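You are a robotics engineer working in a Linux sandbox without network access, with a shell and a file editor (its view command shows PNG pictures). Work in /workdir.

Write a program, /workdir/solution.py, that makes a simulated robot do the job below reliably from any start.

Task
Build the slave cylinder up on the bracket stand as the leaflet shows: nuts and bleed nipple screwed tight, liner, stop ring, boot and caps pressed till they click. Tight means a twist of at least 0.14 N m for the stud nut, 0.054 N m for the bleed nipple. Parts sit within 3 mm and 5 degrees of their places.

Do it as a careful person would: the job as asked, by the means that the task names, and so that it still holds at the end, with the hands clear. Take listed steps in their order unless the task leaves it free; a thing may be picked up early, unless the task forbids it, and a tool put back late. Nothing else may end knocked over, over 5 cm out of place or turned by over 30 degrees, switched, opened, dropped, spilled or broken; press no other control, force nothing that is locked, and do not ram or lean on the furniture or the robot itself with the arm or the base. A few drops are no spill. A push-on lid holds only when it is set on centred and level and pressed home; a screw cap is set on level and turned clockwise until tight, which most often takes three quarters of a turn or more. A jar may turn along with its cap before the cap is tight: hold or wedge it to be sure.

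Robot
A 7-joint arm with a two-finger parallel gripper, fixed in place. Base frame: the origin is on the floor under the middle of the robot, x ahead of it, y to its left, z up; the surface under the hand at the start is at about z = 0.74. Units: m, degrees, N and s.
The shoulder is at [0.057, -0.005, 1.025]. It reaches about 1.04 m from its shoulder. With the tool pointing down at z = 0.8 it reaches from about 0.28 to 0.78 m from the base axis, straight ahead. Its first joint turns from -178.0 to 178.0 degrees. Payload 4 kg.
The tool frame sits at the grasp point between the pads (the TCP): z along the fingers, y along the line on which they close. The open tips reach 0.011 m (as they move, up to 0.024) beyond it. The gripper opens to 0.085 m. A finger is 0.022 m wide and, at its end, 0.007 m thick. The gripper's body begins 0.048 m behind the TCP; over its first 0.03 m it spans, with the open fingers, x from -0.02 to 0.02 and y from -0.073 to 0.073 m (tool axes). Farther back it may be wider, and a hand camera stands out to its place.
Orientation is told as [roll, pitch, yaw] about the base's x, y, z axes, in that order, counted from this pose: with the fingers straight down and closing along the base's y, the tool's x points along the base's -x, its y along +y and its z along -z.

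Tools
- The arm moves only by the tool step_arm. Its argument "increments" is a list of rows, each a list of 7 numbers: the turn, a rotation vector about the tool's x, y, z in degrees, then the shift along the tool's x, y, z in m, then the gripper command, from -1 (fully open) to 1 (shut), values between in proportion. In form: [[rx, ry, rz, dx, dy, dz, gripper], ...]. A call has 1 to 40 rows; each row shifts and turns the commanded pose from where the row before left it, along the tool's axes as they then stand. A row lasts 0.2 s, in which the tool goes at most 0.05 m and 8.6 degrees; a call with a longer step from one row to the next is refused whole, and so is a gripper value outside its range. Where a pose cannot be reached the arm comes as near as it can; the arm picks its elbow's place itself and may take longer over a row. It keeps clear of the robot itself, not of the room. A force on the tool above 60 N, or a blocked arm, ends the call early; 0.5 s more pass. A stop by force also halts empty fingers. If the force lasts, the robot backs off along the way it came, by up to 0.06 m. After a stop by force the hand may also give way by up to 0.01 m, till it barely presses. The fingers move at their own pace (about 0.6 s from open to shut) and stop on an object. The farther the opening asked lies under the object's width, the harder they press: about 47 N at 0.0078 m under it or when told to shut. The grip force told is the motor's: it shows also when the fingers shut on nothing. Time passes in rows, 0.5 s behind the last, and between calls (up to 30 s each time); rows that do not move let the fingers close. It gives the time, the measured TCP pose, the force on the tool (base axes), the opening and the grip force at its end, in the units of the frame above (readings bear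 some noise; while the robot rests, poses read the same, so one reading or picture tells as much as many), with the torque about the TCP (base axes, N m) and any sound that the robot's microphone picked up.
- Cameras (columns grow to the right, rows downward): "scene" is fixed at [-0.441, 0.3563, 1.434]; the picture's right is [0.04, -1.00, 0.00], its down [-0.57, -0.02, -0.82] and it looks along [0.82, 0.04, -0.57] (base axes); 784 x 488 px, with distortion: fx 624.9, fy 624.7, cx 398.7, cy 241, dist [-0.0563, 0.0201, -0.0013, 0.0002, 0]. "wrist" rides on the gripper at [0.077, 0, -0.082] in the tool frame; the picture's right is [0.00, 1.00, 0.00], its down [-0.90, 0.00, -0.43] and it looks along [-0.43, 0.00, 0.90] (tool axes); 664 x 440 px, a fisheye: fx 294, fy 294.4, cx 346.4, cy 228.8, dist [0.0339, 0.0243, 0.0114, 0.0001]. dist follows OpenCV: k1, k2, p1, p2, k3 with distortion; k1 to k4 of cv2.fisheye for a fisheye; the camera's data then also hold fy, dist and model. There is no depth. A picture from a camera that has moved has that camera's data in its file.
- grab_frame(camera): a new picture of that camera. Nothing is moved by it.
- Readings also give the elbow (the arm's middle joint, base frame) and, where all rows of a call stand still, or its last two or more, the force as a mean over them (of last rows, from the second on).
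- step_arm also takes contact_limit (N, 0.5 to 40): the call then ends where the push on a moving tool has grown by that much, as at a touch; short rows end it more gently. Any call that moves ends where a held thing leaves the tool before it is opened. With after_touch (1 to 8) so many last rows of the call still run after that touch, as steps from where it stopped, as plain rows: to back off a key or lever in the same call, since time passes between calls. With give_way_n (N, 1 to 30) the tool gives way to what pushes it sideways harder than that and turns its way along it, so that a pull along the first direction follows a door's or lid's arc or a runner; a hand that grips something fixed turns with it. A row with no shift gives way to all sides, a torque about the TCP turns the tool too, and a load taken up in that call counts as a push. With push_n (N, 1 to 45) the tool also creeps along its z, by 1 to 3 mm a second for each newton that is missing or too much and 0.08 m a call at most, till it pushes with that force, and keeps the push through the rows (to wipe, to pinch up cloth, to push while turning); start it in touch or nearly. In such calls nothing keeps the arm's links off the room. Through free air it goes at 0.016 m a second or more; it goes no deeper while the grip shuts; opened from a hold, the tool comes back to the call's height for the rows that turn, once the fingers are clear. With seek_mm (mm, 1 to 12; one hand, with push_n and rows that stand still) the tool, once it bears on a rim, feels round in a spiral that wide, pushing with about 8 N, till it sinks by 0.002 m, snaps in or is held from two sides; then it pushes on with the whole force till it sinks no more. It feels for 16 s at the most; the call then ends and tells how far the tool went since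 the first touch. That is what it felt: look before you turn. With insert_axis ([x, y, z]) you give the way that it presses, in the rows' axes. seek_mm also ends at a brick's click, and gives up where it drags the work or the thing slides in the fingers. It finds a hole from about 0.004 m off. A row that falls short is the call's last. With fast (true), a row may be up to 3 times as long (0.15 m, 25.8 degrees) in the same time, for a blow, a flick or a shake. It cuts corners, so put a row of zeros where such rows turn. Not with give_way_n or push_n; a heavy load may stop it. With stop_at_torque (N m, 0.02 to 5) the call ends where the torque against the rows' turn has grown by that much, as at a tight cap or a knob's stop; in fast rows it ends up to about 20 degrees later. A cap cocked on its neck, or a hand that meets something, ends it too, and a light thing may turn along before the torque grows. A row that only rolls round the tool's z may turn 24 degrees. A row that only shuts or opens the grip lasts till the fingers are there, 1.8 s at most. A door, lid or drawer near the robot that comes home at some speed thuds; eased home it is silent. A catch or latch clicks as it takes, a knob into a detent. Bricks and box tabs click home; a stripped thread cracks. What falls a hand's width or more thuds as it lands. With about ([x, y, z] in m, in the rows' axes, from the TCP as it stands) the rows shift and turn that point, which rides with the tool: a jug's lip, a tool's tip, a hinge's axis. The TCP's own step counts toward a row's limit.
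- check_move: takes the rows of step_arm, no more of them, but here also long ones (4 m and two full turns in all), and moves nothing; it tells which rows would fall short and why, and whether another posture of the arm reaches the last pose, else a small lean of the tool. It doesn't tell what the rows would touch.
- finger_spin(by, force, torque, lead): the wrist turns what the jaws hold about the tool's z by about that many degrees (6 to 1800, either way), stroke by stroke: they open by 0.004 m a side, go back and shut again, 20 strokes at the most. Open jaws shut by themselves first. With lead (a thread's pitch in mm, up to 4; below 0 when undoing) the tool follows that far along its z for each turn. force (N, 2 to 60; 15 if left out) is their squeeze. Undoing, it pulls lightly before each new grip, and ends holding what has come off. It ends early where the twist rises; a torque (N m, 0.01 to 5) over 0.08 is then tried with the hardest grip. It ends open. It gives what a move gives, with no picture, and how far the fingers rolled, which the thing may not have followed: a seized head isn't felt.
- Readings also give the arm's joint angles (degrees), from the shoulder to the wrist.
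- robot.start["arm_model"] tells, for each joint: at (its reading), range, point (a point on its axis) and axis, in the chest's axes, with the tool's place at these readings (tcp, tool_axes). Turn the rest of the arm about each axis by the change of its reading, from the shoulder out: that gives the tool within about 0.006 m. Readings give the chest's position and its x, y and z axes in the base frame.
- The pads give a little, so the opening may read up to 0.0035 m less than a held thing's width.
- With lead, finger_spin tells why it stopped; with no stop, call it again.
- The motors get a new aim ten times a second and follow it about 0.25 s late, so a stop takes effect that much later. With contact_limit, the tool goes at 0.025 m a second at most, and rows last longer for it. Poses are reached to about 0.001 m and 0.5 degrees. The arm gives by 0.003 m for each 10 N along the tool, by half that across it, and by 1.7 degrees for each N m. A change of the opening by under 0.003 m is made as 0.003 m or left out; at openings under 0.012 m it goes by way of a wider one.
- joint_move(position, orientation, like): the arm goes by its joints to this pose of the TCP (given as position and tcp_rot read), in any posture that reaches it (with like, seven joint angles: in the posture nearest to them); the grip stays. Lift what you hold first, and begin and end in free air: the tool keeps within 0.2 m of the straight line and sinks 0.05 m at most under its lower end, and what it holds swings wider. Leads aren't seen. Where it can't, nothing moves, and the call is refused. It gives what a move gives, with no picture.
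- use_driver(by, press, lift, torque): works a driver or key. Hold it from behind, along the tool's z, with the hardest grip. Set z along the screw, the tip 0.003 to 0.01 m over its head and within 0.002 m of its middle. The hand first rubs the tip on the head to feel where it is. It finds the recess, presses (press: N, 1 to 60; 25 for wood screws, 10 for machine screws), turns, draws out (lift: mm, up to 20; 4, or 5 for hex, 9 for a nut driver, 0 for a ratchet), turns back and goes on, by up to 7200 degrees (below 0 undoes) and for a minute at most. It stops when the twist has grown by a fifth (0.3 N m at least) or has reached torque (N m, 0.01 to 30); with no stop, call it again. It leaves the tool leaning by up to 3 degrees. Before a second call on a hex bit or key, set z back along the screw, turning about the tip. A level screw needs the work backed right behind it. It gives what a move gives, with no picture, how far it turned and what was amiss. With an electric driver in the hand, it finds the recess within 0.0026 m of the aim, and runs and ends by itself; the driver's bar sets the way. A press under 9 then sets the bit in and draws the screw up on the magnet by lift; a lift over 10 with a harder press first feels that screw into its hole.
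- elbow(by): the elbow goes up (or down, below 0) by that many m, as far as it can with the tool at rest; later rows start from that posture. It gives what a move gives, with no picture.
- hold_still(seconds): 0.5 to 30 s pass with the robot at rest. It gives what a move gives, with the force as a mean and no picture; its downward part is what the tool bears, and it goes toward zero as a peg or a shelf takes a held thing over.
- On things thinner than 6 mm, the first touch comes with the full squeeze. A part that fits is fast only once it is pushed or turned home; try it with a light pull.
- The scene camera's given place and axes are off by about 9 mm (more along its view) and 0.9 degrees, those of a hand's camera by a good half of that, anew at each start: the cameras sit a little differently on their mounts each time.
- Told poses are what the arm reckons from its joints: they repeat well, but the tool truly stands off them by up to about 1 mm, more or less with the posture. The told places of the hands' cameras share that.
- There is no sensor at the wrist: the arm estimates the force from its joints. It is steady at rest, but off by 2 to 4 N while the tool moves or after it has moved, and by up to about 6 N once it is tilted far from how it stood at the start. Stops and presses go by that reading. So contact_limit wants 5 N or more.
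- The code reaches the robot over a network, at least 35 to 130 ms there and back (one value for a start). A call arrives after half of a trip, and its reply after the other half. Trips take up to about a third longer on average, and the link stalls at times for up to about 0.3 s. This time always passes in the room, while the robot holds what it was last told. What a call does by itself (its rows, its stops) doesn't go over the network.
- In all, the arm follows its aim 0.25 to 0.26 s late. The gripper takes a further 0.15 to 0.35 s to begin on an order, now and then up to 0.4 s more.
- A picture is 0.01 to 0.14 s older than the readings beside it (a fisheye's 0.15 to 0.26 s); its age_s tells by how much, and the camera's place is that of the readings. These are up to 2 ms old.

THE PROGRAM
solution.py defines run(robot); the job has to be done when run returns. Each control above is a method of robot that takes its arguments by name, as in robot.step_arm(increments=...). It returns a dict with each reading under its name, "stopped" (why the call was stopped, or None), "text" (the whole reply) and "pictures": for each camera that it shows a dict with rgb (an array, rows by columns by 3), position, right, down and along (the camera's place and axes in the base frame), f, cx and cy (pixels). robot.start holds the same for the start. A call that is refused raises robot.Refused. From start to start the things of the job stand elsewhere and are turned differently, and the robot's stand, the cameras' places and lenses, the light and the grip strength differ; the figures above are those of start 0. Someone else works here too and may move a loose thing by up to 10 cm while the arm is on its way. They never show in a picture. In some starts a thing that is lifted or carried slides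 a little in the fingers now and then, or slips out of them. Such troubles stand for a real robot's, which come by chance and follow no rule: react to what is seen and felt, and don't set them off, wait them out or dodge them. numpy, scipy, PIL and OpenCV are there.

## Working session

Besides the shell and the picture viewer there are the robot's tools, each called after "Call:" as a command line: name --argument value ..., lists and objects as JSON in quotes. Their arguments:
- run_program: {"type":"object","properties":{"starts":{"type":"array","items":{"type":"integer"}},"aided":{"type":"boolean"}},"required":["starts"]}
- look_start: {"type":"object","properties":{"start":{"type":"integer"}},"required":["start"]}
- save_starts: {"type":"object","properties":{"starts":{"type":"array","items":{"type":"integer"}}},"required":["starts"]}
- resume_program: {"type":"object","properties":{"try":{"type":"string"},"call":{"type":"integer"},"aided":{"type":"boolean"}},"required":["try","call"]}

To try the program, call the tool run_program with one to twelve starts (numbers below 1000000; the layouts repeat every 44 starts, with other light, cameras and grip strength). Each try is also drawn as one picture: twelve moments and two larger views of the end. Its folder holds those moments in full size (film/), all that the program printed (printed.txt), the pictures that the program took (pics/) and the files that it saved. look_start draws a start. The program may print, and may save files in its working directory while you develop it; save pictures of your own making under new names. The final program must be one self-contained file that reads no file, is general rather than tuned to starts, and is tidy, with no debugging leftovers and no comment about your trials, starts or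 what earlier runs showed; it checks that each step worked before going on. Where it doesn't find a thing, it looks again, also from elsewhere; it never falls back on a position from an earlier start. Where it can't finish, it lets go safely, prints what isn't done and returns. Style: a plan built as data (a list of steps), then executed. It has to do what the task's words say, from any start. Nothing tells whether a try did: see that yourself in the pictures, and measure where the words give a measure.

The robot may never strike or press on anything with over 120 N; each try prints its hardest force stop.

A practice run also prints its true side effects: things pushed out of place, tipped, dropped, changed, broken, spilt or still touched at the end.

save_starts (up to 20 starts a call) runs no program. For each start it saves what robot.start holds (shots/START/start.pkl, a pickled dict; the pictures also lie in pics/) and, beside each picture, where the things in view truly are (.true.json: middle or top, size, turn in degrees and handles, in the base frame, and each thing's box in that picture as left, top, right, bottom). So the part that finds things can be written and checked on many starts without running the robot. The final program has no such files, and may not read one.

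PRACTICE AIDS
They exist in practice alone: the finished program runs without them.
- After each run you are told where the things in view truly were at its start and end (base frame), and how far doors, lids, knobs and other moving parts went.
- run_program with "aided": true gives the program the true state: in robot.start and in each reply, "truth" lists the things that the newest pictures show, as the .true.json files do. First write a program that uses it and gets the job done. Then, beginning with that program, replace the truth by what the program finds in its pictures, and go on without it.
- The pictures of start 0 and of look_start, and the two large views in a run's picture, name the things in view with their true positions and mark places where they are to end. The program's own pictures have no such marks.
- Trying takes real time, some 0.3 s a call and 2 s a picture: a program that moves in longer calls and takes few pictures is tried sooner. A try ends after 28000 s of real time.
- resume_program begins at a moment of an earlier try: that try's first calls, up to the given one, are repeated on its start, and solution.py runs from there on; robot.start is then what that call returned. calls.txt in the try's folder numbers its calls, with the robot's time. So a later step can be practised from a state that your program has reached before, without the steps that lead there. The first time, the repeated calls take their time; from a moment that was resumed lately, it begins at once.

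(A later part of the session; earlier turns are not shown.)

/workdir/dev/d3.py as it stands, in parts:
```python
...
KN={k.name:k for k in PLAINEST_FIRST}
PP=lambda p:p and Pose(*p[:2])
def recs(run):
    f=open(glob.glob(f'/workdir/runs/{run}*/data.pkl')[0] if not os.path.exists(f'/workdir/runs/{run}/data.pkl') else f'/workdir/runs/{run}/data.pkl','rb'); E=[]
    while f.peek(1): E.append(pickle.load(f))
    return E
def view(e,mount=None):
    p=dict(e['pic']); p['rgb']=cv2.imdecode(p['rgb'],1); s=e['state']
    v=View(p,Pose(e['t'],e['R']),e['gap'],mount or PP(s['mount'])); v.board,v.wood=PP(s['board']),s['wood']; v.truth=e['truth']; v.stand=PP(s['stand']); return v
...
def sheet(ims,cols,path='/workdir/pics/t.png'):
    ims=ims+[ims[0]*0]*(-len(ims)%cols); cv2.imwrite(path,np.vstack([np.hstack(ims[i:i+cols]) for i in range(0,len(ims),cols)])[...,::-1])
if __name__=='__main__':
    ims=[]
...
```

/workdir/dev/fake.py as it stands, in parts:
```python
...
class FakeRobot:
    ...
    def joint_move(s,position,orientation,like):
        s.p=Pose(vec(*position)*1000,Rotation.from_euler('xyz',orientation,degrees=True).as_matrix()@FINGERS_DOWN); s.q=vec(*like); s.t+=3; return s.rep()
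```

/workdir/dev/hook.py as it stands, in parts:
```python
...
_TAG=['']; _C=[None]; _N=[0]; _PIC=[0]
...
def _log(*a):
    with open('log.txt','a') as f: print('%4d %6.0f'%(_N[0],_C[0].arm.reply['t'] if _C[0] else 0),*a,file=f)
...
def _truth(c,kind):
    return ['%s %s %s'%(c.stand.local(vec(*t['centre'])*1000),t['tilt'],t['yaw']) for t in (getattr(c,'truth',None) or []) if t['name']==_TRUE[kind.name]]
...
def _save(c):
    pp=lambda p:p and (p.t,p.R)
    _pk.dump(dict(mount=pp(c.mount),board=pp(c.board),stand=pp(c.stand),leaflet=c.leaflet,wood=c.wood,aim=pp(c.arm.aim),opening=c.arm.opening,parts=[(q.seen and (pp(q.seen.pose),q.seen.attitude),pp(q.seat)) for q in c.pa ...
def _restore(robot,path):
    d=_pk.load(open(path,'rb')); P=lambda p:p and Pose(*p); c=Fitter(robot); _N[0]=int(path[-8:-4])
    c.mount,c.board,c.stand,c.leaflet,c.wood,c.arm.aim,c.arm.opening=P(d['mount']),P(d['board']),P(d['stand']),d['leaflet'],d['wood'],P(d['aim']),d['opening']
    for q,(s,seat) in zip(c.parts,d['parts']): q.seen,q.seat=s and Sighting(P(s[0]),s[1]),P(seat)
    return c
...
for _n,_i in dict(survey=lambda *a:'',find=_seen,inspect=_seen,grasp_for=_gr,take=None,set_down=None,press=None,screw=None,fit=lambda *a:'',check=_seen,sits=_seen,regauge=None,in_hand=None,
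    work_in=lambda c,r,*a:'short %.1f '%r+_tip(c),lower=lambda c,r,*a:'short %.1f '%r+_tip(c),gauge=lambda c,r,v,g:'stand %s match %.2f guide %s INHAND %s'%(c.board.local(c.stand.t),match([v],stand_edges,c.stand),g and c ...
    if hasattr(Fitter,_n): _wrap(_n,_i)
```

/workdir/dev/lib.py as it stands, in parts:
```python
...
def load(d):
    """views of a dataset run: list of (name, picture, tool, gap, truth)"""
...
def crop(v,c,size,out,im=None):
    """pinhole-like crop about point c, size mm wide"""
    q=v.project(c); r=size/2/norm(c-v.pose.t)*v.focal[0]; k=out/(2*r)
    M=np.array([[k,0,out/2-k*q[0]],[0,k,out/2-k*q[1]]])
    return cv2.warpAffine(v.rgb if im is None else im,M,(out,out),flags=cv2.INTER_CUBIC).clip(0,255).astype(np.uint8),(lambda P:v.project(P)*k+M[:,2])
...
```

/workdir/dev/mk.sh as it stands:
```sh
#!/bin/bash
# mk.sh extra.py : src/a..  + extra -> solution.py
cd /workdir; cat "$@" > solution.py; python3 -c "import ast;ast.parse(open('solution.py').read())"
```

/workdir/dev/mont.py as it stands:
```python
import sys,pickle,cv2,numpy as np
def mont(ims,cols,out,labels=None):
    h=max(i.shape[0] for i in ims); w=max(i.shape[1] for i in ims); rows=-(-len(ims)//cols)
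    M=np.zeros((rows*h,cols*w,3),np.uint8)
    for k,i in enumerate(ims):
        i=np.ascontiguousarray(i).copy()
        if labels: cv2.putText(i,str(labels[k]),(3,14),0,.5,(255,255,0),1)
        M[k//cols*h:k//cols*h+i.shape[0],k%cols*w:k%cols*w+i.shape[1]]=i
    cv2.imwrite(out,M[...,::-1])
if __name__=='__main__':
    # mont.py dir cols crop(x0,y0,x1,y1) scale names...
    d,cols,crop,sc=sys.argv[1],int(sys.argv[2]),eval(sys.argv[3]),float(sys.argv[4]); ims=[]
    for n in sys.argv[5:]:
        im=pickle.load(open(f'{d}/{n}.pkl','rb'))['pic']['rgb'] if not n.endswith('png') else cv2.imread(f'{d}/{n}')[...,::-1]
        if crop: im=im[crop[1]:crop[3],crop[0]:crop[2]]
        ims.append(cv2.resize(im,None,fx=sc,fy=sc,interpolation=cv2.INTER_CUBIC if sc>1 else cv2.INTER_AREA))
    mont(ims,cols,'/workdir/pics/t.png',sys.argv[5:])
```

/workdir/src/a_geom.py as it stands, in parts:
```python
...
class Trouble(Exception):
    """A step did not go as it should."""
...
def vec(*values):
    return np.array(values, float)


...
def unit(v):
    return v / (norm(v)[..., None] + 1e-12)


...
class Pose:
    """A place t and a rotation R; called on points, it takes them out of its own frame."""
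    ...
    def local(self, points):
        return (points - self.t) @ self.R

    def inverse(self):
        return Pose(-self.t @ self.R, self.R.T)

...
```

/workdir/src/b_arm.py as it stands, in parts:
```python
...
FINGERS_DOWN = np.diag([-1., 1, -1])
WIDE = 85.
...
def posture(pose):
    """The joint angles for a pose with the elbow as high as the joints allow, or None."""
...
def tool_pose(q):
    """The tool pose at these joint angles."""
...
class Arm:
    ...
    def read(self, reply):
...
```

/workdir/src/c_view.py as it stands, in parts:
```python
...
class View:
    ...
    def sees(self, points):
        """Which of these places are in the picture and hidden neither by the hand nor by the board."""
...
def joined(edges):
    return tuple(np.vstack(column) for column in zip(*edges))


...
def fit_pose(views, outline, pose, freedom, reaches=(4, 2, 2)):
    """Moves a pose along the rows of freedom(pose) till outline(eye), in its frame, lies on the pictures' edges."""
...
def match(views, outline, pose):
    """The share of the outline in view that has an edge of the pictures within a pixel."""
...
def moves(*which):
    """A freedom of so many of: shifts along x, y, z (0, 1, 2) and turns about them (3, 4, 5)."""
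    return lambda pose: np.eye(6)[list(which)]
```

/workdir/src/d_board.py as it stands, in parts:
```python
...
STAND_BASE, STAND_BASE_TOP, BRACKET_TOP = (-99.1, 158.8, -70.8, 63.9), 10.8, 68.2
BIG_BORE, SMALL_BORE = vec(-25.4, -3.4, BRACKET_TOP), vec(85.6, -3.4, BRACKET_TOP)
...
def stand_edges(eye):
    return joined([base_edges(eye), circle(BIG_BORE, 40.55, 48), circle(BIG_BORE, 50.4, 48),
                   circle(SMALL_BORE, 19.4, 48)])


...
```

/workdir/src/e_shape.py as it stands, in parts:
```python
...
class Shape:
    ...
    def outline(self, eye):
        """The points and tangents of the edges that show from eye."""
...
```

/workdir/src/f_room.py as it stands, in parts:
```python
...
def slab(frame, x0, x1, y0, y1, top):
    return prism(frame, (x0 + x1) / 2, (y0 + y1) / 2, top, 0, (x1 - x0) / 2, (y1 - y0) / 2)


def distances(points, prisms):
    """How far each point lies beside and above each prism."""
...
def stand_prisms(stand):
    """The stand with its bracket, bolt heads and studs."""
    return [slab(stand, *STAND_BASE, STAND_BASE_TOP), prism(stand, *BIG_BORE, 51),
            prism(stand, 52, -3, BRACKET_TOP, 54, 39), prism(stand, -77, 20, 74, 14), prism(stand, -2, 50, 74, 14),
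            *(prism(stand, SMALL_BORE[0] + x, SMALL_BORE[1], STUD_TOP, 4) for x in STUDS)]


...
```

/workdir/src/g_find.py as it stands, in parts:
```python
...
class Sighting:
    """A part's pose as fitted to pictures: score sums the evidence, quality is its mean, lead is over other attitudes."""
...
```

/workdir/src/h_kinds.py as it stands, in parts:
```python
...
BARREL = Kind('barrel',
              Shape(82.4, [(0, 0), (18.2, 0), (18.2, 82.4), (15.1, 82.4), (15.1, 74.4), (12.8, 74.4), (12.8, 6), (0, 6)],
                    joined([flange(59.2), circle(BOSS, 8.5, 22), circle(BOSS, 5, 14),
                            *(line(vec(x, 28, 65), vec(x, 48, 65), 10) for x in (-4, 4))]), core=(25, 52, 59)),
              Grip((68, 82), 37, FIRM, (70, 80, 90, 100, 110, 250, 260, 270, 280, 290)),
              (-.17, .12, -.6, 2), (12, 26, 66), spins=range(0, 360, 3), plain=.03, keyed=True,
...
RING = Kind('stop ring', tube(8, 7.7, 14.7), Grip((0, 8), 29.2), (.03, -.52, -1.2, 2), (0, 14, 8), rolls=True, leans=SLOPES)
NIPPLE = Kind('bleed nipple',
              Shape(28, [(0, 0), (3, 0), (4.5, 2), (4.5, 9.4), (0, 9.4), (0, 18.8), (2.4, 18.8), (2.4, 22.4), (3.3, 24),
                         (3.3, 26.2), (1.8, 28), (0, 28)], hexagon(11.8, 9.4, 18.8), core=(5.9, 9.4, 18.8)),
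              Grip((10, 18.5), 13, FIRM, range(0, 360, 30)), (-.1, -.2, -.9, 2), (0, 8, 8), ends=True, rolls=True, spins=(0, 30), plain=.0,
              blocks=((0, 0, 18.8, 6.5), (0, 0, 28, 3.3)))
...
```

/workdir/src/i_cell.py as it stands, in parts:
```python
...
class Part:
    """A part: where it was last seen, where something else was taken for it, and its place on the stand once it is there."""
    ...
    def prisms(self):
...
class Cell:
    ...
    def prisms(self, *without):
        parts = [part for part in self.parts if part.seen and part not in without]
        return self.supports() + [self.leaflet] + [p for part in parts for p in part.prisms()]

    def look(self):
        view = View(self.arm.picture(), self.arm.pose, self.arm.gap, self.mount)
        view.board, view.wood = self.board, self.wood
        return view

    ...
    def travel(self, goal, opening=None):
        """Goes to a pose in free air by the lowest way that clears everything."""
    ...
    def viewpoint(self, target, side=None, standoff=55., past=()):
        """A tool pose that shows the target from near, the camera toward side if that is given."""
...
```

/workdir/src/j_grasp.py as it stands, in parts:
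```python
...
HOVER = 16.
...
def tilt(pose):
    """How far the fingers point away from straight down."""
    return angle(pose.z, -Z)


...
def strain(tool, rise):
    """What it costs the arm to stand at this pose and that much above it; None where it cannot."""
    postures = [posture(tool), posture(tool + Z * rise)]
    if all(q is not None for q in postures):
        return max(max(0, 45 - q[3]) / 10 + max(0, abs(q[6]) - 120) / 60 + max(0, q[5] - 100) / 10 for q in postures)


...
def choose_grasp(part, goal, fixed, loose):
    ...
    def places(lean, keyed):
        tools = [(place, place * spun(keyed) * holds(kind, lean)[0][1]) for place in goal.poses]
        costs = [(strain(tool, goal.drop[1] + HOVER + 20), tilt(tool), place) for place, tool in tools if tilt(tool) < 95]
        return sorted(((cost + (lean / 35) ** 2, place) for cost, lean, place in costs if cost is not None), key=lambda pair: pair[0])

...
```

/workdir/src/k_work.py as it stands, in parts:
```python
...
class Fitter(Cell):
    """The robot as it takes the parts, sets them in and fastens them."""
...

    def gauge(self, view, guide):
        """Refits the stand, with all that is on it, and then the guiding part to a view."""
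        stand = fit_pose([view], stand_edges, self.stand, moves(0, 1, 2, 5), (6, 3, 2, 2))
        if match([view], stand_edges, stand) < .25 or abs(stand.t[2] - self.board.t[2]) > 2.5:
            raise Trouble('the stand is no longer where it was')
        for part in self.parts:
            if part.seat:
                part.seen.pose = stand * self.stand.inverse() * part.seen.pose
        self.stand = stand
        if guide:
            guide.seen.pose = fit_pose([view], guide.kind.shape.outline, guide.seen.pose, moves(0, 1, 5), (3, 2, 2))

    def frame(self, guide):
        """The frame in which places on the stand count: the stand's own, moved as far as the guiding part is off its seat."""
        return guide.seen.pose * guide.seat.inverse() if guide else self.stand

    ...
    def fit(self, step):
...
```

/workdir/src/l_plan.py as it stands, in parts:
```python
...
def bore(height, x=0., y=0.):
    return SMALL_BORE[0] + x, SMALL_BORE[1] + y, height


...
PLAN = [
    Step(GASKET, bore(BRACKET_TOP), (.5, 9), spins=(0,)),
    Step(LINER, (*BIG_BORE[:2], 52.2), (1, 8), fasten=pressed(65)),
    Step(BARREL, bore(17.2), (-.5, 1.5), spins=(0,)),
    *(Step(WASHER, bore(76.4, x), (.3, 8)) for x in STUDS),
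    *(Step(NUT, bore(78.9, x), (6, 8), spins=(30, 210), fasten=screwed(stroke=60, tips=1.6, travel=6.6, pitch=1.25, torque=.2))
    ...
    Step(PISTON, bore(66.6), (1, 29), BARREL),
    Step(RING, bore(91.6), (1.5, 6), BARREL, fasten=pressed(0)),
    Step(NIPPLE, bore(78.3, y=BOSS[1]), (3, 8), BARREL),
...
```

```bash
cd /workdir; ls; ls pics | head -80; ls runs | tail -30; ls runs/033_start6; dev/L 033_start6 60 200
```

```text
dev
pics
runs
shots
show_truth.py
solution.py
src
start0
leaf0.png
leaf1.png
leaf2.png
m0.png
m1.png
so_bleed nipple.png
so_blue tip.png
so_boot.png
so_cup seal.png
so_gasket.png
so_liner.png
so_piston.png
so_red cap.png
so_rod.png
so_spring.png
so_stop ring.png
so_washer.png
t.png
t1.png
t2.png
020_start13
020_start15
020_start17
020_start36
020_start7
021_start3
021_start4
021_start6
021_start8
022_start3
022_start4
022_start6
022_start8
023_start3
024_start3
025_start3
026_start3
027_start3
027_start4
027_start6
027_start8
028_start8
029_start8
030_start4
031_start8
032_start4
033_start3
033_start4
033_start6
033_start8
calls.txt
data.pkl
film
film.png
log.txt
pics
printed.txt
solution.py
state0021.pkl
state0040.pkl
state0042.pkl
state0070.pkl
state0072.pkl
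state0092.pkl
state0096.pkl
state0115.pkl
state0117.pkl
state0137.pkl
state0139.pkl
state0176.pkl
state0178.pkl
state0219.pkl
state0221.pkl
state0258.pkl
state0261.pkl
state0279.pkl
state0282.pkl
state0302.pkl
state0305.pkl
state0335.pkl
state0338.pkl
== 033_start6
 159 313 lower short 0.0 tip [128. -3.3 87.5] tilt 0 gap 19.2 sq 0 F [1.2 1.4 0. ] pic 29
 175 453 ! finger_spin the twist at the wrist rose to the torque asked for None
 178 468 AFTER nut ['[127.9 -2.8 81.7] 0 -122.0', '[-264.4 -121.3 10.7] 0 -45.0']
 182 473 inspect nut True standing [-265.8 -122.4 11.1] tilt 0 q 0.69 lead 30 true ['[127.9 -2.8 81.7] 0 -122.0', '[-264.4 -121.3 10.7] 0 -45.0'] pic 31
 182 473 grasp_for nut cost 1.4 tilt 0->0 open 25 drop 6.0 pic 31
 188 484 lower short 0.0 tip [-264.9 -121.4 9.9] tilt 0 gap 24.8 sq 0 F [ 0. 0.9 -1.3] pic 32
 190 486 take nut tip [-264.4 -122.1 32.2] tilt 0 gap 13.3 sq 37 F [-0.2 -0.7 0.3] pic 32
 194 491 gauge stand [-0.4 -0. 1.7] match 0.46 guide None INHAND [0.8 0.6 0.5] tilt 0/0 pic 33
 196 494 lower short 0.0 tip [47.6 -3.4 86.2] tilt 0 gap 12.7 sq 37 F [1.5 0.2 0.4] pic 33
 196 494 work_in short 0.0 tip [47.6 -3.4 86.2] tilt 0 gap 12.7 sq 37 F [1.5 0.2 0.4] pic 33
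 198 496 set_down nut tip [ 47.5 -3. 100.5] tilt 0 gap 19.2 sq 0 F [ 1.9 -0.2 -1.2] pic 33
 201 502 lower short 0.0 tip [47.5 -3.6 87.1] tilt 0 gap 19.2 sq 0 F [-1.4 -1.5 -1.2] pic 33
 215 639 ! step_arm stopped in row 3: the held thing left the tool; the commanded pose is now the measured one None
 218 644 ! finger_spin the twist at the wrist rose to the torque asked for None
 221 658 AFTER nut ['[128.2 -2.9 79.9] 0 -122.0', '[48.2 -3.5 79.9] 0 -120.0']
 229 676 inspect spring False standing [414.8 42.2 15.6] tilt 0 q 0.20 lead 214 true ['[362.2 8.8 14.9] 0 -164.0'] pic 36
 239 702 find spring None standing [362.1 9.3 15.6] tilt 0 q 0.48 lead 592 true ['[362.2 8.8 14.9] 0 -164.0'] pic 39
 242 707 inspect spring True standing [362.1 9.4 15.6] tilt 0 q 0.40 lead 85 true ['[362.2 8.8 14.9] 0 -164.0'] pic 40
 242 707 grasp_for spring cost 1.3 tilt 0->0 open 36 drop 65.8 pic 40
 248 722 lower short 0.0 tip [361.5 9.1 10.5] tilt 0 gap 35.7 sq 0 F [ 1. 0.2 -1. ] pic 41
 250 724 take spring tip [361.2 9.1 49.5] tilt 0 gap 22.9 sq 17 F [ 0.7 -0.5 -1.2] pic 41
 254 732 gauge stand [0.1 0.6 0.2] match 0.53 guide [-0.4 -0.2 -0. ] INHAND [0.3 0.6 0.7] tilt 0/0 pic 42
 256 738 lower short 0.0 tip [ 85. -4.2 100.6] tilt 0 gap 22.9 sq 17 F [ 1.8 0.2 -0.1] pic 42
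 256 738 work_in short 0.0 tip [ 85. -4.2 100.6] tilt 0 gap 22.9 sq 17 F [ 1.8 0.2 -0.1] pic 42
 258 740 set_down spring tip [ 85. -4.1 132.6] tilt 0 gap 29.1 sq 0 F [ 0.4 -1.4 -0.5] pic 42
 261 745 AFTER spring ['[85.2 -3.3 39.3] 0 129.0']
 264 750 inspect cup seal True standing [398.8 -15.1 4.8] tilt 0 q 1.07 lead 30 true ['[399.9 -15.2 4.3] 0 -129.0'] pic 44
 264 750 grasp_for cup seal cost 2.2 tilt 0->0 open 36 drop 40.5 pic 44
 269 762 lower short 0.0 tip [398.6 -14.8 2.9] tilt 0 gap 36.3 sq 0 F [ 2. -1. -0.4] pic 45
 271 764 take cup seal tip [398.4 -14.6 26.1] tilt 0 gap 21.7 sq 3 F [-0.2 -0.8 -0.4] pic 45
 275 772 gauge stand [0.2 0.9 0.5] match 0.55 guide [-0.5 -0.4 -0. ] INHAND [ 0.5 0.2 -0.3] tilt 0/0 pic 46
 277 775 lower short 0.0 tip [ 85.3 -3.5 100.2] tilt 0 gap 21.7 sq 4 F [2.4 0.9 0.3] pic 46
 277 775 work_in short 0.0 tip [ 85.3 -3.5 100.2] tilt 0 gap 21.7 sq 4 F [2.4 0.9 0.3] pic 46
 279 777 set_down cup seal tip [ 85.3 -4.2 117.4] tilt 0 gap 30.4 sq 0 F [ 1.4 1.6 -0.7] pic 46
 282 782 AFTER cup seal ['[85.1 -3.7 61. ] 0 -40.0']
 286 788 inspect piston True standing [ 251.8 -167.9 12.5] tilt 0 q 0.55 lead 17 true ['[ 252. -167.6 12. ] 0 40.0'] pic 48
 286 788 grasp_for piston cost 1.0 tilt 0->0 open 37 drop 22.5 pic 48
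 291 800 lower short 0.0 tip [ 251.8 -166.9 11.5] tilt 0 gap 36.9 sq 0 F [0.9 0.5 0.5] pic 49
 293 803 take piston tip [ 251.7 -166.9 42.5] tilt 0 gap 24.8 sq 43 F [ 0.6 -1.6 -2.3] pic 49
 297 809 gauge stand [0.3 0.8 0.5] match 0.55 guide [-0.5 -0.4 -0. ] INHAND [0.6 0.2 0.3] tilt 0/0 pic 50
 300 816 lower short 0.0 tip [ 84.7 -3.5 101.5] tilt 0 gap 24.8 sq 44 F [-0.7 2.3 -0.5] pic 50
 300 816 work_in short 0.0 tip [ 84.7 -3.5 101.5] tilt 0 gap 24.8 sq 44 F [-0.7 2.3 -0.5] pic 50
 302 818 set_down piston tip [ 85.9 -3.6 125.4] tilt 0 gap 30.4 sq 0 F [-0.7 -0.9 -2.1] pic 50
 305 822 AFTER piston ['[85.7 -4.1 79.1] 0 114.0']
 309 827 inspect stop ring True standing [305.2 63.2 3.6] tilt 0 q 0.93 lead 105 true ['[306.2 61.3 3.1] 0 -11.0'] pic 52
 309 827 grasp_for stop ring cost 2.6 tilt 0->0 open 41 drop 5.8 pic 52
 315 839 lower short 0.0 tip [304.8 62.5 4. ] tilt 0 gap 41.5 sq 0 F [ 1.7 -0.1 -0.8] pic 53
 317 841 take stop ring tip [304.6 62.7 24.8] tilt 0 gap 29.1 sq 36 F [ 1.8 -0.8 -2. ] pic 53
 321 846 gauge stand [0.4 1. 0.1] match 0.56 guide [-0.4 -0.4 -0. ] INHAND [1.5 0.6 0.4] tilt 0/0 pic 54
 323 850 lower short 0.0 tip [ 84.5 -3.5 102.2] tilt 0 gap 29.1 sq 36 F [-0.7 0.3 2.7] pic 54
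 323 850 work_in short 0.0 tip [ 84.5 -3.5 102.2] tilt 0 gap 29.1 sq 36 F [-0.7 0.3 2.7] pic 54
 325 852 set_down stop ring tip [ 85.8 -4. 115.8] tilt 0 gap 34.7 sq 0 F [ 0. -1.7 -0.6] pic 54
 328 860 lower short 5.1 tip [ 85.5 -3.9 104.6] tilt 0 gap 0.0 sq 34 F [1.1 0.8 0.3] ow 5: the force on the tool pic 54
 334 865 ! step_arm None snap
 338 871 AFTER stop ring ['[84.9 -3.7 98.4] 0 31.0']
 346 898 inspect bleed nipple True lying [316.1 -76.2 6.7] tilt 90 q 0.25 lead 35 true ['[315.4 -77.2 5.4] 90 -78.0'] pic 57
 346 898 grasp_for bleed nipple cost 6.4 tilt 10->80 open 25 drop 7.4 pic 57
 352 910 lower short 0.0 tip [317.5 -77.3 3.8] tilt 10 gap 24.8 sq 0 F [ 0.4 1.4 -0.6] pic 58
 354 913 take bleed nipple tip [316.8 -76.8 32.9] tilt 10 gap 12.4 sq 33 F [ 0. 0.5 -2.2] pic 58
 358 922 TROUBLE set_down bleed nipple the stand is no longer where it was | tip [ 87.2 -34.5 112.9] tilt 80 gap 12.4 sq 34 F [ 0.1 -0.1 1.5] pic 59 
```

View /workdir/start0/pics/000_scene.png

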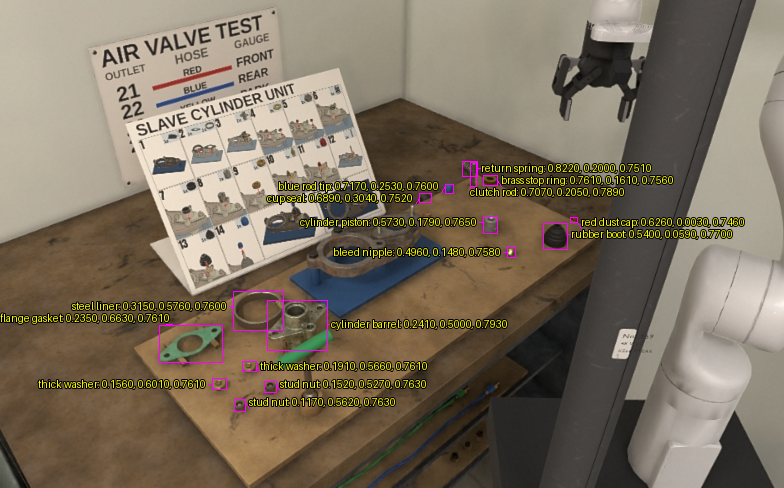

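View /workdir/pics/leaf1.png

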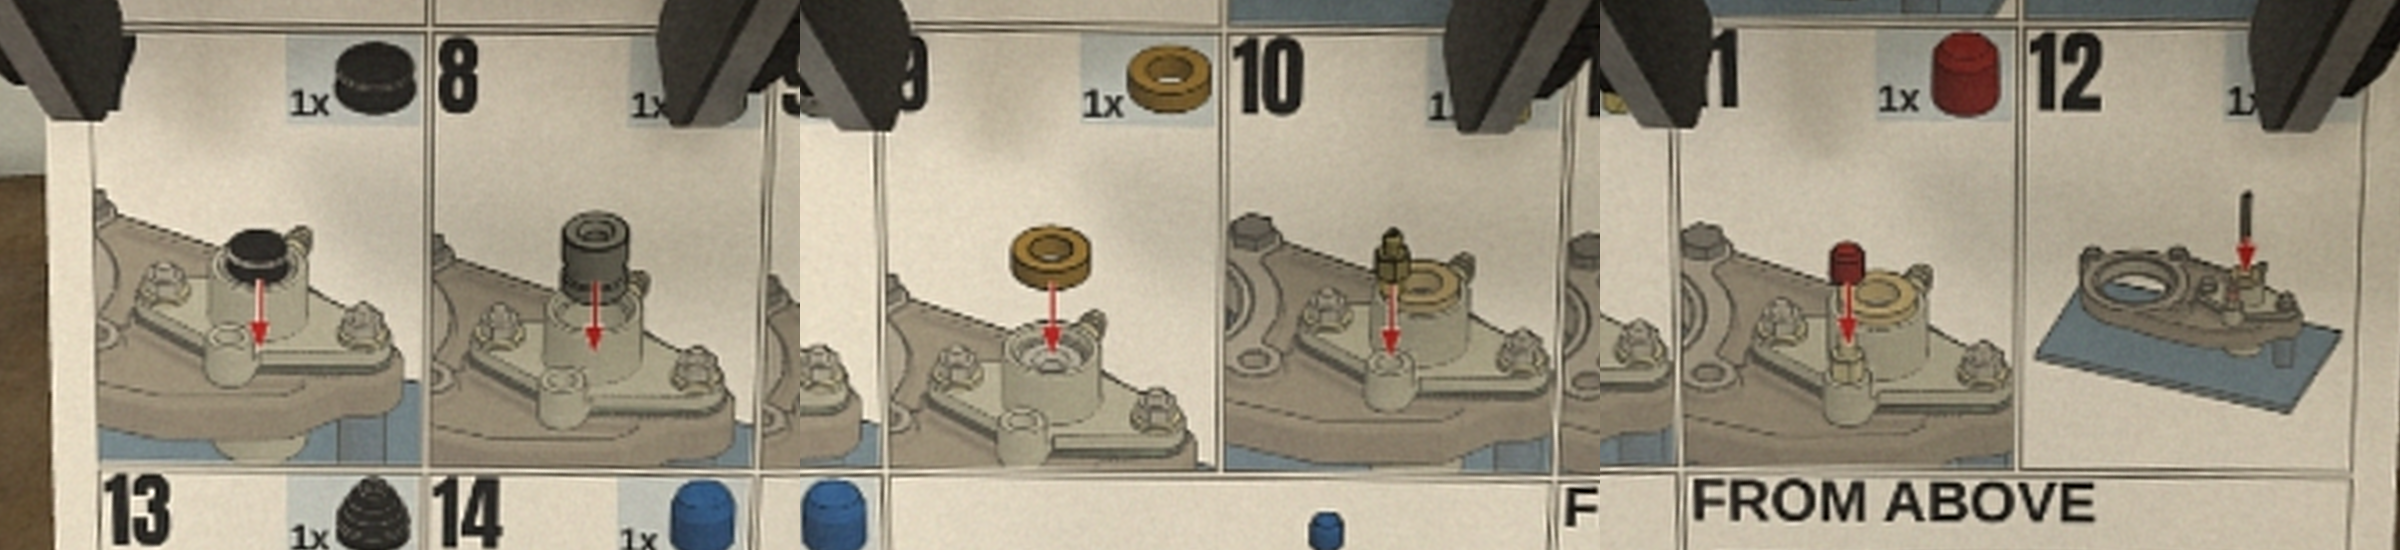

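```bash
cd /workdir; cat dev/lib.py; python3 - <<'E'
import json,glob
f=sorted(glob.glob('shots/6/pics/*.true.json')); print(f)
for t in json.load(open(f[0])): print(t)
E
```

```text
import glob,pickle,json,sys,time,os
exec(''.join(open(f).read() for f in sorted(glob.glob('/workdir/src/*.py'))))
from mont import mont
np.set_printoptions(suppress=True,linewidth=200,precision=2)
def truth0(s):
    th={}
    for c in('scene','wrist'):
        for t in json.load(open(f'/workdir/shots/{s%44}/pics/000_{c}.true.json'))['things']: th[(t['name'],tuple(t.get('centre',[])))]=t
    return list(th.values())
def true_board(s):
    g=[t for t in truth0(s) if 'gasket' in t['name']][0]; R=turn(Z*g['yaw']); o=vec(*g['centre'])*1000-R@vec(-303,35,0)
    o=R@(np.round(R.T@o/50)*50); return Pose((o[0],o[1],752),R)
def blocks_on(v,im,blocks,proj):
    for b in blocks:
        for i,j in itertools.combinations(range(8),2):
            if bin(i^j).count('1')==1:
                q=proj(v.tool(np.linspace(b[i],b[j],8))); cv2.polylines(im,[(q*16).astype(np.int32)],False,(255,0,255),1,cv2.LINE_AA,4)
CAM=Pose((77,0,-82),np.array([[0,1,0],[-.9023,0,-.4311],[-.4311,0,.9023]]).T)
def load(d):
    """views of a dataset run: list of (name, picture, tool, gap, truth)"""
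    out=[]
    if os.path.exists(d+'/data.pkl'):
        f=open(d+'/data.pkl','rb'); E=[]
        while f.peek(1):
            e=pickle.load(f); E+=e if isinstance(e,list) else [e]
        for e in E:
            p=dict(e['pic']); p['rgb']=cv2.imdecode(p['rgb'],1); out.append((e['name'],p,Pose(e['t'],e['R']),e['gap'],e.get('truth')))
        return out
    for f in sorted(glob.glob(d+'/pics/*_wrist.json'))[1:]:
        j=json.load(open(f)); j['rgb']=cv2.imread(f[:-4]+'png')[...,::-1]
        v=View(j,Pose(),85,Pose()); out.append((f[-14:-11],j,v.told*CAM.inverse(),85.,None))
    return out
def draw(v,im,pts,col=(255,0,255),k=1):
    for q in v.project(pts): cv2.circle(im,tuple(((q+.5)*k*16-8).astype(int).tolist()),12,col,-1,cv2.LINE_AA,4)
def cal(s): return [Pose(t,R) for t,R in pickle.load(open('/workdir/dev/cal.pkl','rb'))[s]]
def crop(v,c,size,out,im=None):
    """pinhole-like crop about point c, size mm wide"""
    q=v.project(c); r=size/2/norm(c-v.pose.t)*v.focal[0]; k=out/(2*r)
    M=np.array([[k,0,out/2-k*q[0]],[0,k,out/2-k*q[1]]])
    return cv2.warpAffine(v.rgb if im is None else im,M,(out,out),flags=cv2.INTER_CUBIC).clip(0,255).astype(np.uint8),(lambda P:v.project(P)*k+M[:,2])
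def dots(im,q,col=(255,0,255),r=1):
    for p in q: cv2.circle(im,tuple((p*16).astype(int).tolist()),int(r*16),col,-1,cv2.LINE_AA,4)
def load3(names,d='/workdir/runs/009_start3'):
    out=[]
    for n in names:
        e=pickle.load(open(f'{d}/{n}.pkl','rb')); out.append((n,e['pic'],Pose(e['p']*1000,e['R']),e['o']['finger_gap']*1000,None))
    return out
def draw_prisms(im,pr,prisms,foot=752,col=(255,0,255)):
    for x,y,top,c,s,r,a,b,sl in prisms:
        if a>600 or b>600: continue
        A=np.arange(0,361,10); P=np.array([heading(k)*r+vec(a*np.sign(math.cos(math.radians(k+1))),b*np.sign(math.sin(math.radians(k+1))),0) for k in A])
        P=np.vstack([np.linspace(p,q,8) for p,q in zip(P,np.roll(P,-1,0))])
        z=np.minimum(top,740+sl*(P[:,1]+b)) if sl else top
        W=P@np.array([[c,s,0],[-s,c,0],[0,0,1]])+(x,y,0); W[:,2]=z
        cv2.polylines(im,[(pr(W)*16).astype(np.int32)],False,col,1,cv2.LINE_AA,4)
TRUE={'gasket':'flange gasket','liner':'steel liner','barrel':'cylinder barrel','washer':'thick washer','nut':'stud nut','spring':'return spring','cup seal':'cup seal','piston':'cylinder piston','stop ring':'brass stop ring','bleed nipple':'bleed nipple','red cap':'red dust cap','rod':'clutch rod','boot':'rubber boot','blue tip':'blue rod tip'}
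def survey_views(s,d=None):
    m,b,st=cal(s); D=load(d or f'/workdir/runs/019_start{s}'); n=8 if s==32 else 7
    V=[View(p,t,g,m) for _,p,t,g,_ in D[n-7:n]]; w=wood_colour(V,b)
    def mk(e):
        v=View(e[1],e[2],e[3],m); v.board,v.wood=b,w; return v
    for v in V: v.board,v.wood=b,w
    return V,b,st,D[n:],mk
['shots/6/pics/000_scene.true.json', 'shots/6/pics/000_wrist.true.json']
time_s
things
```

```bash
cd /workdir; python3 - <<'E'
import re
def sub(path,a,b):
    s=open(path).read(); assert s.count(a)==1,(path,a,s.count(a)); open(path,'w').write(s.replace(a,b))
sub('src/i_cell.py','''    def look(self):''','''    def mounted_edges(self, eye):
        """The edges of the stand, and of the barrel once it is on, that show from eye; all in the stand's frame."""
        points, tangents = stand_edges(eye)
        mounted = [part for part in self.parts if part.seat]
        screens = stand_prisms(self.stand) + [p for part in mounted for p in part.prisms()]
        sight = self.stand(points[:, None] + unit(eye - points)[:, None] * np.arange(4, 130, 6)[:, None])
        shown = np.maximum(*distances(sight, screens)).min(0).reshape(len(points), -1).min(1) > -.3
        edges = [(points[shown], tangents[shown])]
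        for pose in (self.stand.inverse() * part.seen.pose for part in mounted if part.kind is BARREL):
            points, tangents = BARREL.shape.outline(pose.local(eye))
            shown = pose(points)[:, 2] > BRACKET_TOP
            edges.append((pose(points[shown]), tangents[shown] @ pose.R.T))
        return joined(edges)

    def look(self):''')
E
cat > dev/sub.py <<'E'
def sub(path,a,b):
    path='/workdir/'+path; s=open(path).read(); assert s.count(a)==1,(path,a,s.count(a)); open(path,'w').write(s.replace(a,b))
def subdef(path,name,new):
    """replace the def/class block called name"""
    import re
    path='/workdir/'+path; L=open(path).read().split('\n'); idx=[i for i,l in enumerate(L) if re.match(r'\s*(def|class) '+name+r'\b',l)]; assert len(idx)==1,(name,idx)
    i=idx[0]; ind=len(L[i])-len(L[i].lstrip()); j=i+1
    while j<len(L) and (not L[j].strip() or len(L[j])-len(L[j].lstrip())>ind): j+=1
    while not L[j-1].strip(): j-=1
    L[i:j]=new.strip('\n').split('\n') if new.strip() else []; open(path,'w').write('\n'.join(L))
E
cat >> dev/d3.py <<'E'
def cell(e):
    s=e['state']; c=Fitter.__new__(Fitter); c.mount,c.board,c.stand,c.wood,c.load=PP(s['mount']),PP(s['board']),PP(s['stand']),s['wood'],None
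    c.leaflet=slab(c.board,-560,620,300,500,240)
    c.parts=[Part(KN[n],q and Sighting(PP(q),q[2]),[],None if seat is None else Pose(seat)) for n,q,seat in s['parts']]
    return c
E
python3 - <<'E'
s=open('/workdir/dev/d3.py').read(); i=s.index("if __name__"); j=s.index("def cell(e)")
open('/workdir/dev/d3.py','w').write(s[:i]+s[j:]+s[i:j])
E
cat > dev/t_g.py <<'E'
from d3 import *
for r in sys.argv[1:]:
  for k,e in enumerate(recs(r)):
    if not e['name'].startswith('set_down'): continue
    c=cell(e); v=view(e); s0=c.stand
    st=fit_pose([v],c.mounted_edges,s0,moves(0,1,2,5),(6,3,2,2)); st2=fit_pose([v],stand_edges,s0,moves(0,1,2,5),(6,3,2,2))
    far=[match([v],c.mounted_edges,fit_pose([v],c.mounted_edges,s0+d,moves(0,1,2,5),(6,3,2,2))) for d in (vec(20,0,0),vec(0,20,0),vec(-40,10,0))]
    print(k,e['name'][9:].ljust(13),s0.local(st(SMALL_BORE))-SMALL_BORE,s0.local(st2(SMALL_BORE))-SMALL_BORE,'%.2f %.2f'%(match([v],c.mounted_edges,st),match([v],stand_edges,st2)),np.array(far),v.sees(st(c.mounted_edges(st.local(v.pose.t))[0])).sum())
E
cd dev; python3 t_g.py 033_start6 033_start4; python3 - <<'E'
from d3 import *
E=recs('033_start6'); ims=[]
for k in (43,47,51,55):
    v=view(E[k]); ims.append(crop(v,v.stand(SMALL_BORE+Z*25),70,400)[0])
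sheet(ims,4)
E
```

```text
9 gasket        [ 0.47 -0.13  0.49] [ 0.46 -0.11  0.45] 0.60 0.57 [0.18 0.18 0.19] 164
13 liner         [-0.33 -0.4   0.79] [-0.3  -0.44  0.79] 0.58 0.43 [0.2  0.15 0.18] 110
17 barrel        [-0.09 -0.03 -1.55] [-0.09  0.01 -1.56] 0.57 0.52 [0.22 0.24 0.22] 188
21 washer        [-0.34  0.51  1.01] [-0.47  0.76  0.36] 0.57 0.67 [0.19 0.18 0.22] 190
25 washer        [-0.05 -0.33 -0.18] [ 0.46 -0.1   0.03] 0.45 0.50 [0.19 0.2  0.17] 440
29 nut           [-0.16 -0.29  0.82] [-0.26  0.04 -0.26] 0.61 0.58 [0.14 0.22 0.23] 181
33 nut           [-0.47  0.04  0.17] [-0.25  0.04  1.86] 0.42 0.46 [0.21 0.2  0.21] 445
42 spring        [-0.59  0.43 -1.92] [ 0.5   0.49 -1.47] 0.46 0.53 [0.24 0.27 0.22] 415
46 cup seal      [0.19 0.2  0.35] [0.15 0.32 0.33] 0.45 0.55 [0.17 0.16 0.17] 365
50 piston        [ 0.15 -0.19  0.06] [ 0.09 -0.24 -0.06] 0.45 0.55 [0.17 0.23 0.2 ] 419
54 stop ring     [ 0.03  0.3  -0.36] [ 0.08  0.29 -0.32] 0.45 0.56 [0.21 0.18 0.21] 411
59 bleed nipple  [-0.85 -0.02  0.26] [-1.11  0.21 -0.23] 0.41 0.24 [0.23 0.32 0.2 ] 232
9 gasket        [-0.19  1.09 -0.4 ] [-0.2   1.12 -0.31] 0.66 0.56 [0.25 0.15 0.22] 131
13 liner         [-0.27 -1.79  1.3 ] [-0.26 -1.76  1.29] 0.55 0.45 [0.14 0.19 0.2 ] 116
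17 barrel        [ 0.26  0.16 -1.53] [-0.07 -0.01 -1.77] 0.53 0.48 [0.26 0.24 0.23] 176
21 washer        [-0.29 -0.03  0.52] [-1.74  0.63  1.09] 0.51 0.68 [0.2  0.22 0.23] 144
25 washer        [ 1.47 -0.88 -0.35] [ 1.3  -0.84  3.06] 0.48 0.45 [0.18 0.2  0.21] 439
```

View /workdir/pics/t.png

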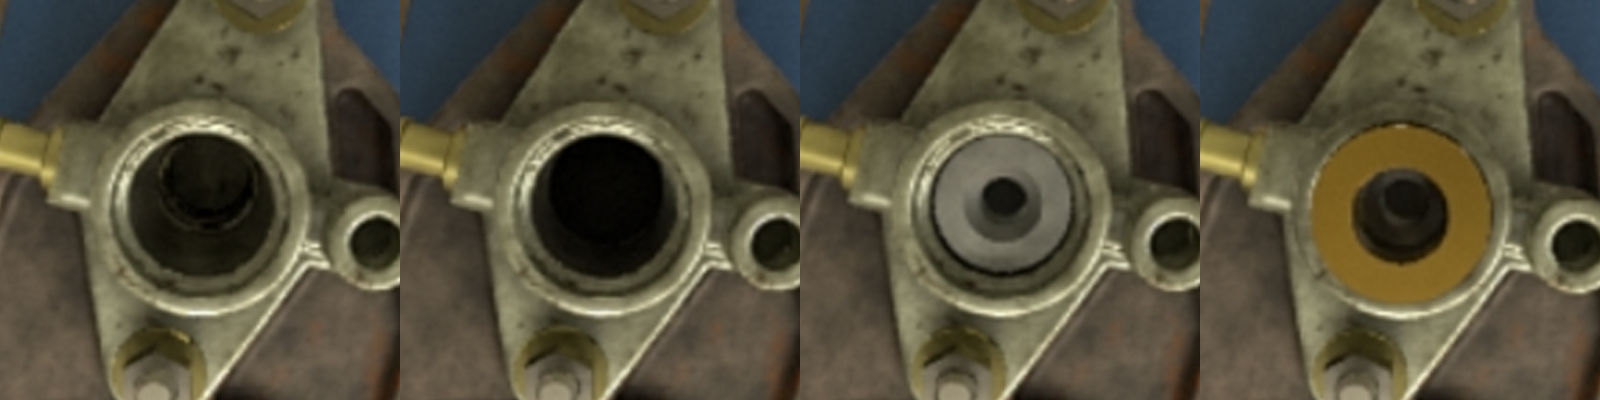

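```bash
cd /workdir; python3 - <<'E'
import sys; sys.path.insert(0,'dev')
from sub import *
subdef('src/k_work.py','gauge','''
    def gauge(self, view, guide):
        """Refits the stand, with all that is on it, and then the guiding part to a view."""
        stand = fit_pose([view], self.mounted_edges, self.stand, moves(0, 1, 2, 5), (6, 3, 2, 2))
        if match([view], self.mounted_edges, stand) < .33 or abs(stand.t[2] - self.board.t[2]) > 2.5:
            raise Trouble('the stand is no longer where it was')
        for part in self.parts:
            if part.seat:
                part.seen.pose = stand * self.stand.inverse() * part.seen.pose
        self.stand = stand
        if guide:
            guide.seen.pose = fit_pose([view], guide.kind.shape.outline, guide.seen.pose, moves(0, 1, 5), (3, 2, 2))
''')
sub('src/j_grasp.py',"costs = [(strain(tool, goal.drop[1] + HOVER + 20), tilt(tool), place) for place, tool in tools if tilt(tool) < 95]\n        return sorted(((cost + (lean / 35) ** 2, place) for cost, lean, place in costs if cost is not None), key=lambda pair: pair[0])",
"costs = [(strain(tool, goal.drop[1] + HOVER + 20), tool, place) for place, tool in tools if tilt(tool) < 95]\n        return sorted(((cost + (tilt(tool) / 35) ** 2 + 2 * max(0, -tool.x[2]), place) for cost, tool, place in costs if cost is not None),\n                      key=lambda pair: pair[0])")
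sub('src/l_plan.py','bore(91.6), (1.5, 6)','bore(95), (.5, 4)')
sub('dev/hook.py','match([v],stand_edges,c.stand)','match([v],c.mounted_edges,c.stand)')
E
cat > dev/e21.py <<'E'
def _after(f,part,side=None):
    _TAG[0]='after '+part.kind.name
    f.travel(f.viewpoint(part.seen.pose.t+Z*5,side,45,past=[part]),WIDE); f.look()
    _log('AFTER',part.kind.name,_truth(f,part.kind)); _save(f)
def run(robot):
    f=_restore(robot,'/workdir/runs/033_start6/state0338.pkl')
    p=[p for p in f.parts if p.kind is RING][0]; p.seat=p.seat+Z*3.4; p.seen.pose+=Z*3.4
    try:
        f.fit(PLAN[11]); part=[p for p in f.parts if p.kind is NIPPLE][0]; part.seen.pose+=Z*8
        _after(f,part,-f.stand.y+.6*Z); _after(f,part,f.stand.x+.6*Z)
    except Trouble as e: print('gave up',e)
E
dev/mk.sh src/*.py dev/hook.py dev/e21.py
```

```text
(no output)
```

Call:
resume_program --try "033_start6" --call 338 --aided true

```text
start 6: the program crashed; ended at 921 s after 18 calls; force stops 0; side effects: slave nipple is still touched; picture: runs/034_start6/film.png
truly, at the start (base frame, m): flange gasket middle [0.199, 0.628, 0.761], turned -45.0 degrees; cylinder barrel middle [0.205, 0.464, 0.793], turned -45.0 degrees; thick washer middle [0.12, 0.566, 0.761], turned -45.0 degrees; thick washer middle [0.156, 0.53, 0.761], turned -45.0 degrees; return spring middle [0.713, 0.126, 0.769], turned -163.0 degrees; cup seal middle [0.662, 0.096, 0.757], turned -129.0 degrees; cylinder piston middle [0.45, 0.093, 0.765], turned 40.0 degrees; clutch rod middle [0.672, 0.17, 0.789], turned -45.0 degrees; steel liner middle [0.298, 0.559, 0.76], turned 50.0 degrees; stud nut middle [0.081, 0.527, 0.763], turned -45.0 degrees; stud nut middle [0.117, 0.491, 0.763], turned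 -45.0 degrees; brass stop ring middle [0.651, 0.216, 0.756], turned -11.0 degrees; bleed nipple middle [0.56, 0.112, 0.758], turned -78.0 degrees; red dust cap middle [0.482, 0.225, 0.758], turned -55.0 degrees; rubber boot middle [0.598, 0.177, 0.77], turned -93.0 degrees; blue rod tip middle [0.637, 0.036, 0.76], turned -72.0 degrees
truly, at the end (base frame, m): flange gasket middle [0.45, 0.324, 0.821], turned -45.0 degrees; cylinder barrel middle [0.452, 0.328, 0.81], turned -45.0 degrees; thick washer middle [0.477, 0.297, 0.83], turned 121.0 degrees; thick washer middle [0.422, 0.353, 0.83], turned 106.0 degrees; clutch rod middle [0.672, 0.17, 0.789], turned -45.0 degrees; steel liner middle [0.369, 0.405, 0.812], turned -159.0 degrees; stud nut middle [0.478, 0.297, 0.834], turned -122.0 degrees; stud nut middle [0.421, 0.353, 0.834], turned -119.0 degrees; brass stop ring middle [0.448, 0.327, 0.851], turned 31.0 degrees; bleed nipple middle [0.56, 0.112, 0.91], turned -77.0 degrees; red dust cap middle [0.482, 0.225, 0.758], turned -55.0 degrees; rubber boot middle [0.597, 0.177, 0.77], turned -93.0 degrees; blue rod tip middle [0.637, 0.036, 0.76], turned -72.0 degrees; bracket stand middle [0.408, 0.366, 0.797], turned -45.0 degrees; slave cylinder job board middle [0.364, 0.322, 0.758], turned -45.0 degrees; slave cylinder leaflet middle [0.625, 0.495, 0.873], turned -50.0 degrees
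Traceback (most recent call last):
  File "solution.py", line 1594, in run
    f.fit(PLAN[11]); part=[p for p in f.parts if p.kind is NIPPLE][0]; part.seen.pose+=Z*8
    ~~~~~^^^^^^^^^^
  File "solution.py", line 1562, in g
    try: r=f(self,*a,**k)
           ~^^^^^^^^^^^^^
  File "solution.py", line 1449, in fit
    self.set_down(part, grasp, goal.poses[0].t[2] + step.drop[1] + .7 - grasp.release.t[2], guide, on_stand=True)
    ~~~~~~~~~~~~~^^^^^^^^^^^^^^^^^^^^^^^^^^^^^^^^^^^^^^^^^^^^^^^^^^^^^^^^^^^^^^^^^^^^^^^^^^^^^^^^^^^^^^^^^^^^^^^^
  File "solution.py", line 1562, in g
    try: r=f(self,*a,**k)
           ~^^^^^^^^^^^^^
  File "solution.py", line 1343, in set_down
    self.travel(pose * grasp.hold + rise)
    ~~~~~~~~~~~^^^^^^^^^^^^^^^^^^^^^^^^^^
  File "solution.py", line 1021, in travel
    if not arm.swing(over):
           ~~~~~~~~~^^^^^^
  File "solution.py", line 222, in swing
    self.read(self.robot.joint_move(position=(goal.t / 1000).tolist(), orientation=rpy.tolist(), like=q.tolist()))
              ~~~~~~~~~~~~~~~~~~~~~^^^^^^^^^^^^^^^^^^^^^^^^^^^^^^^^^^^^^^^^^^^^^^^^^^^^^^^^^^^^^^^^^^^^^^^^^^^^^^
  File "solution.py", line 1532, in g
    _N[0]+=1; r=f(**k)
                ~^^^^^
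Refused: it found no way there; nothing moved
```

```bash
cd /workdir; python3 - <<'E'
import sys; sys.path.insert(0,'dev')
from sub import *
subdef('src/b_arm.py','swing','''
    def swing(self, goal, joints=None, halvings=3):
        """Goes to a pose by the joints, which also puts the elbow back on top; in halves where the way is refused."""
        joints = posture(goal) if joints is None else joints
        if joints is None or halvings < 0:
            raise Trouble('a pose is out of reach')
        rpy = Rotation.from_matrix(goal.R @ FINGERS_DOWN).as_euler('xyz', degrees=True)
        try:
            self.read(self.robot.joint_move(position=(goal.t / 1000).tolist(), orientation=rpy.tolist(), like=joints.tolist()))
        except self.robot.Refused:
            half = (self.joints + joints) / 2
            return self.swing(tool_pose(half), half, halvings - 1) and self.swing(goal, joints, halvings - 1)
        self.aim = self.pose if self.stopped else goal
        return not self.stopped
''')
sub('dev/hook.py',"                _N[0]+=1; r=f(**k)\n","                _N[0]+=1\n                try: r=f(**k)\n                except robot.Refused as e: _log('   ! refused',n,e,k if n=='joint_move' else '',_C[0].arm.joints); raise\n")
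E
dev/mk.sh src/*.py dev/hook.py dev/e21.py
```

```text
(no output)
```

Call:
resume_program --try "033_start6" --call 338 --aided true

```text
start 6: the program ran to its end; ended at 969 s after 37 calls; force stops 0; side effects: none; picture: runs/035_start6/film.png
truly, at the start (base frame, m): flange gasket middle [0.199, 0.628, 0.761], turned -45.0 degrees; cylinder barrel middle [0.205, 0.464, 0.793], turned -45.0 degrees; thick washer middle [0.12, 0.566, 0.761], turned -45.0 degrees; thick washer middle [0.156, 0.53, 0.761], turned -45.0 degrees; return spring middle [0.713, 0.126, 0.769], turned -163.0 degrees; cup seal middle [0.662, 0.096, 0.757], turned -129.0 degrees; cylinder piston middle [0.45, 0.093, 0.765], turned 40.0 degrees; clutch rod middle [0.672, 0.17, 0.789], turned -45.0 degrees; steel liner middle [0.298, 0.559, 0.76], turned 50.0 degrees; stud nut middle [0.081, 0.527, 0.763], turned -45.0 degrees; stud nut middle [0.117, 0.491, 0.763], turned -45.0 degrees; brass stop ring middle [0.651, 0.216, 0.756], turned -11.0 degrees; bleed nipple middle [0.56, 0.112, 0.758], turned -78.0 degrees; red dust cap middle [0.482, 0.225, 0.758], turned -55.0 degrees; rubber boot middle [0.598, 0.177, 0.77], turned -93.0 degrees; blue rod tip middle [0.637, 0.036, 0.76], turned -72.0 degrees
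truly, at the end (base frame, m): flange gasket middle [0.45, 0.324, 0.821], turned -45.0 degrees; cylinder barrel middle [0.452, 0.328, 0.81], turned -45.0 degrees; thick washer middle [0.477, 0.297, 0.83], turned 121.0 degrees; thick washer middle [0.422, 0.353, 0.83], turned 106.0 degrees; cylinder piston middle [0.448, 0.326, 0.832], turned 114.0 degrees; steel liner middle [0.369, 0.405, 0.812], turned -159.0 degrees; stud nut middle [0.478, 0.297, 0.834], turned -122.0 degrees; stud nut middle [0.421, 0.353, 0.834], turned -119.0 degrees; brass stop ring middle [0.448, 0.327, 0.851], turned 31.0 degrees; bleed nipple middle [0.425, 0.303, 0.848], turned -172.0 degrees; red dust cap middle [0.482, 0.225, 0.758], turned -55.0 degrees; rubber boot middle [0.597, 0.177, 0.77], turned -93.0 degrees; blue rod tip middle [0.637, 0.036, 0.76], turned -72.0 degrees; bracket stand middle [0.408, 0.366, 0.797], turned -45.0 degrees; slave cylinder job board middle [0.364, 0.322, 0.758], turned -45.0 degrees; slave cylinder leaflet middle [0.625, 0.495, 0.873], turned -50.0 degrees
```

```bash
cd /workdir; dev/L 035_start6 20 260
```

```text
== 035_start6
 346 898 inspect bleed nipple True lying [315.8 -76.3 6.7] tilt 90 q 0.32 lead 57 true ['[315.4 -77.2 5.4] 90 -78.0'] pic 1
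 346 898 grasp_for bleed nipple cost 7.0 tilt 40->50 open 25 drop 4.8 pic 1
 352 916 lower short 0.0 tip [318.3 -72.8 8.4] tilt 40 gap 24.8 sq 0 F [ 0. -0.2 0. ] pic 2
 354 919 take bleed nipple tip [318.1 -73.5 38.2] tilt 40 gap 13.9 sq 38 F [ 0. -0.9 -1.8] pic 2
 356 920 ! refused joint_move it found no way there; nothing moved {'position': [0.4297441980048109, 0.2844518309688206, 0.932], 'orientation': [6.361109362927034e-14, 49.99999999999997, -75.15091128408511], 'like': [7.317025839009402, 33.914092213216975, 8.13
 357 920 ! refused joint_move it found no way there; nothing moved {'position': [0.4878881573585864, -0.03285094152656387, 0.8649076471244775], 'orientation': [-3.5886367074661623, -21.139068327867122, -47.12644587446262], 'like': [4.608512919504701, 25.807046
 362 934 gauge stand [ 0.7 1. -0.8] match 0.45 guide [-0.3 -0.4 -0. ] INHAND [ 0.7 -0.8 0.1] tilt 1/0 pic 3
 365 940 lower short 1.8 tip [ 86.8 -37.7 96.3] tilt 50 gap 13.9 sq 38 F [ 4. -1.5 -0.3] ow 2: the force on the tool pic 3
 365 940 work_in short 1.8 tip [ 86.8 -37.7 96.3] tilt 50 gap 13.9 sq 38 F [ 4. -1.5 -0.3] ow 2: the force on the tool pic 3
 367 942 set_down bleed nipple tip [ 86.5 -37.6 116.3] tilt 50 gap 19.2 sq 0 F [ 1. -0.2 -1.1] pic 3
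 371 961 AFTER bleed nipple ['[ 85.1 -37.6 96.4] 0 -172.0']
 375 969 AFTER bleed nipple ['[ 85.1 -37.6 96.4] 0 -172.0']
```

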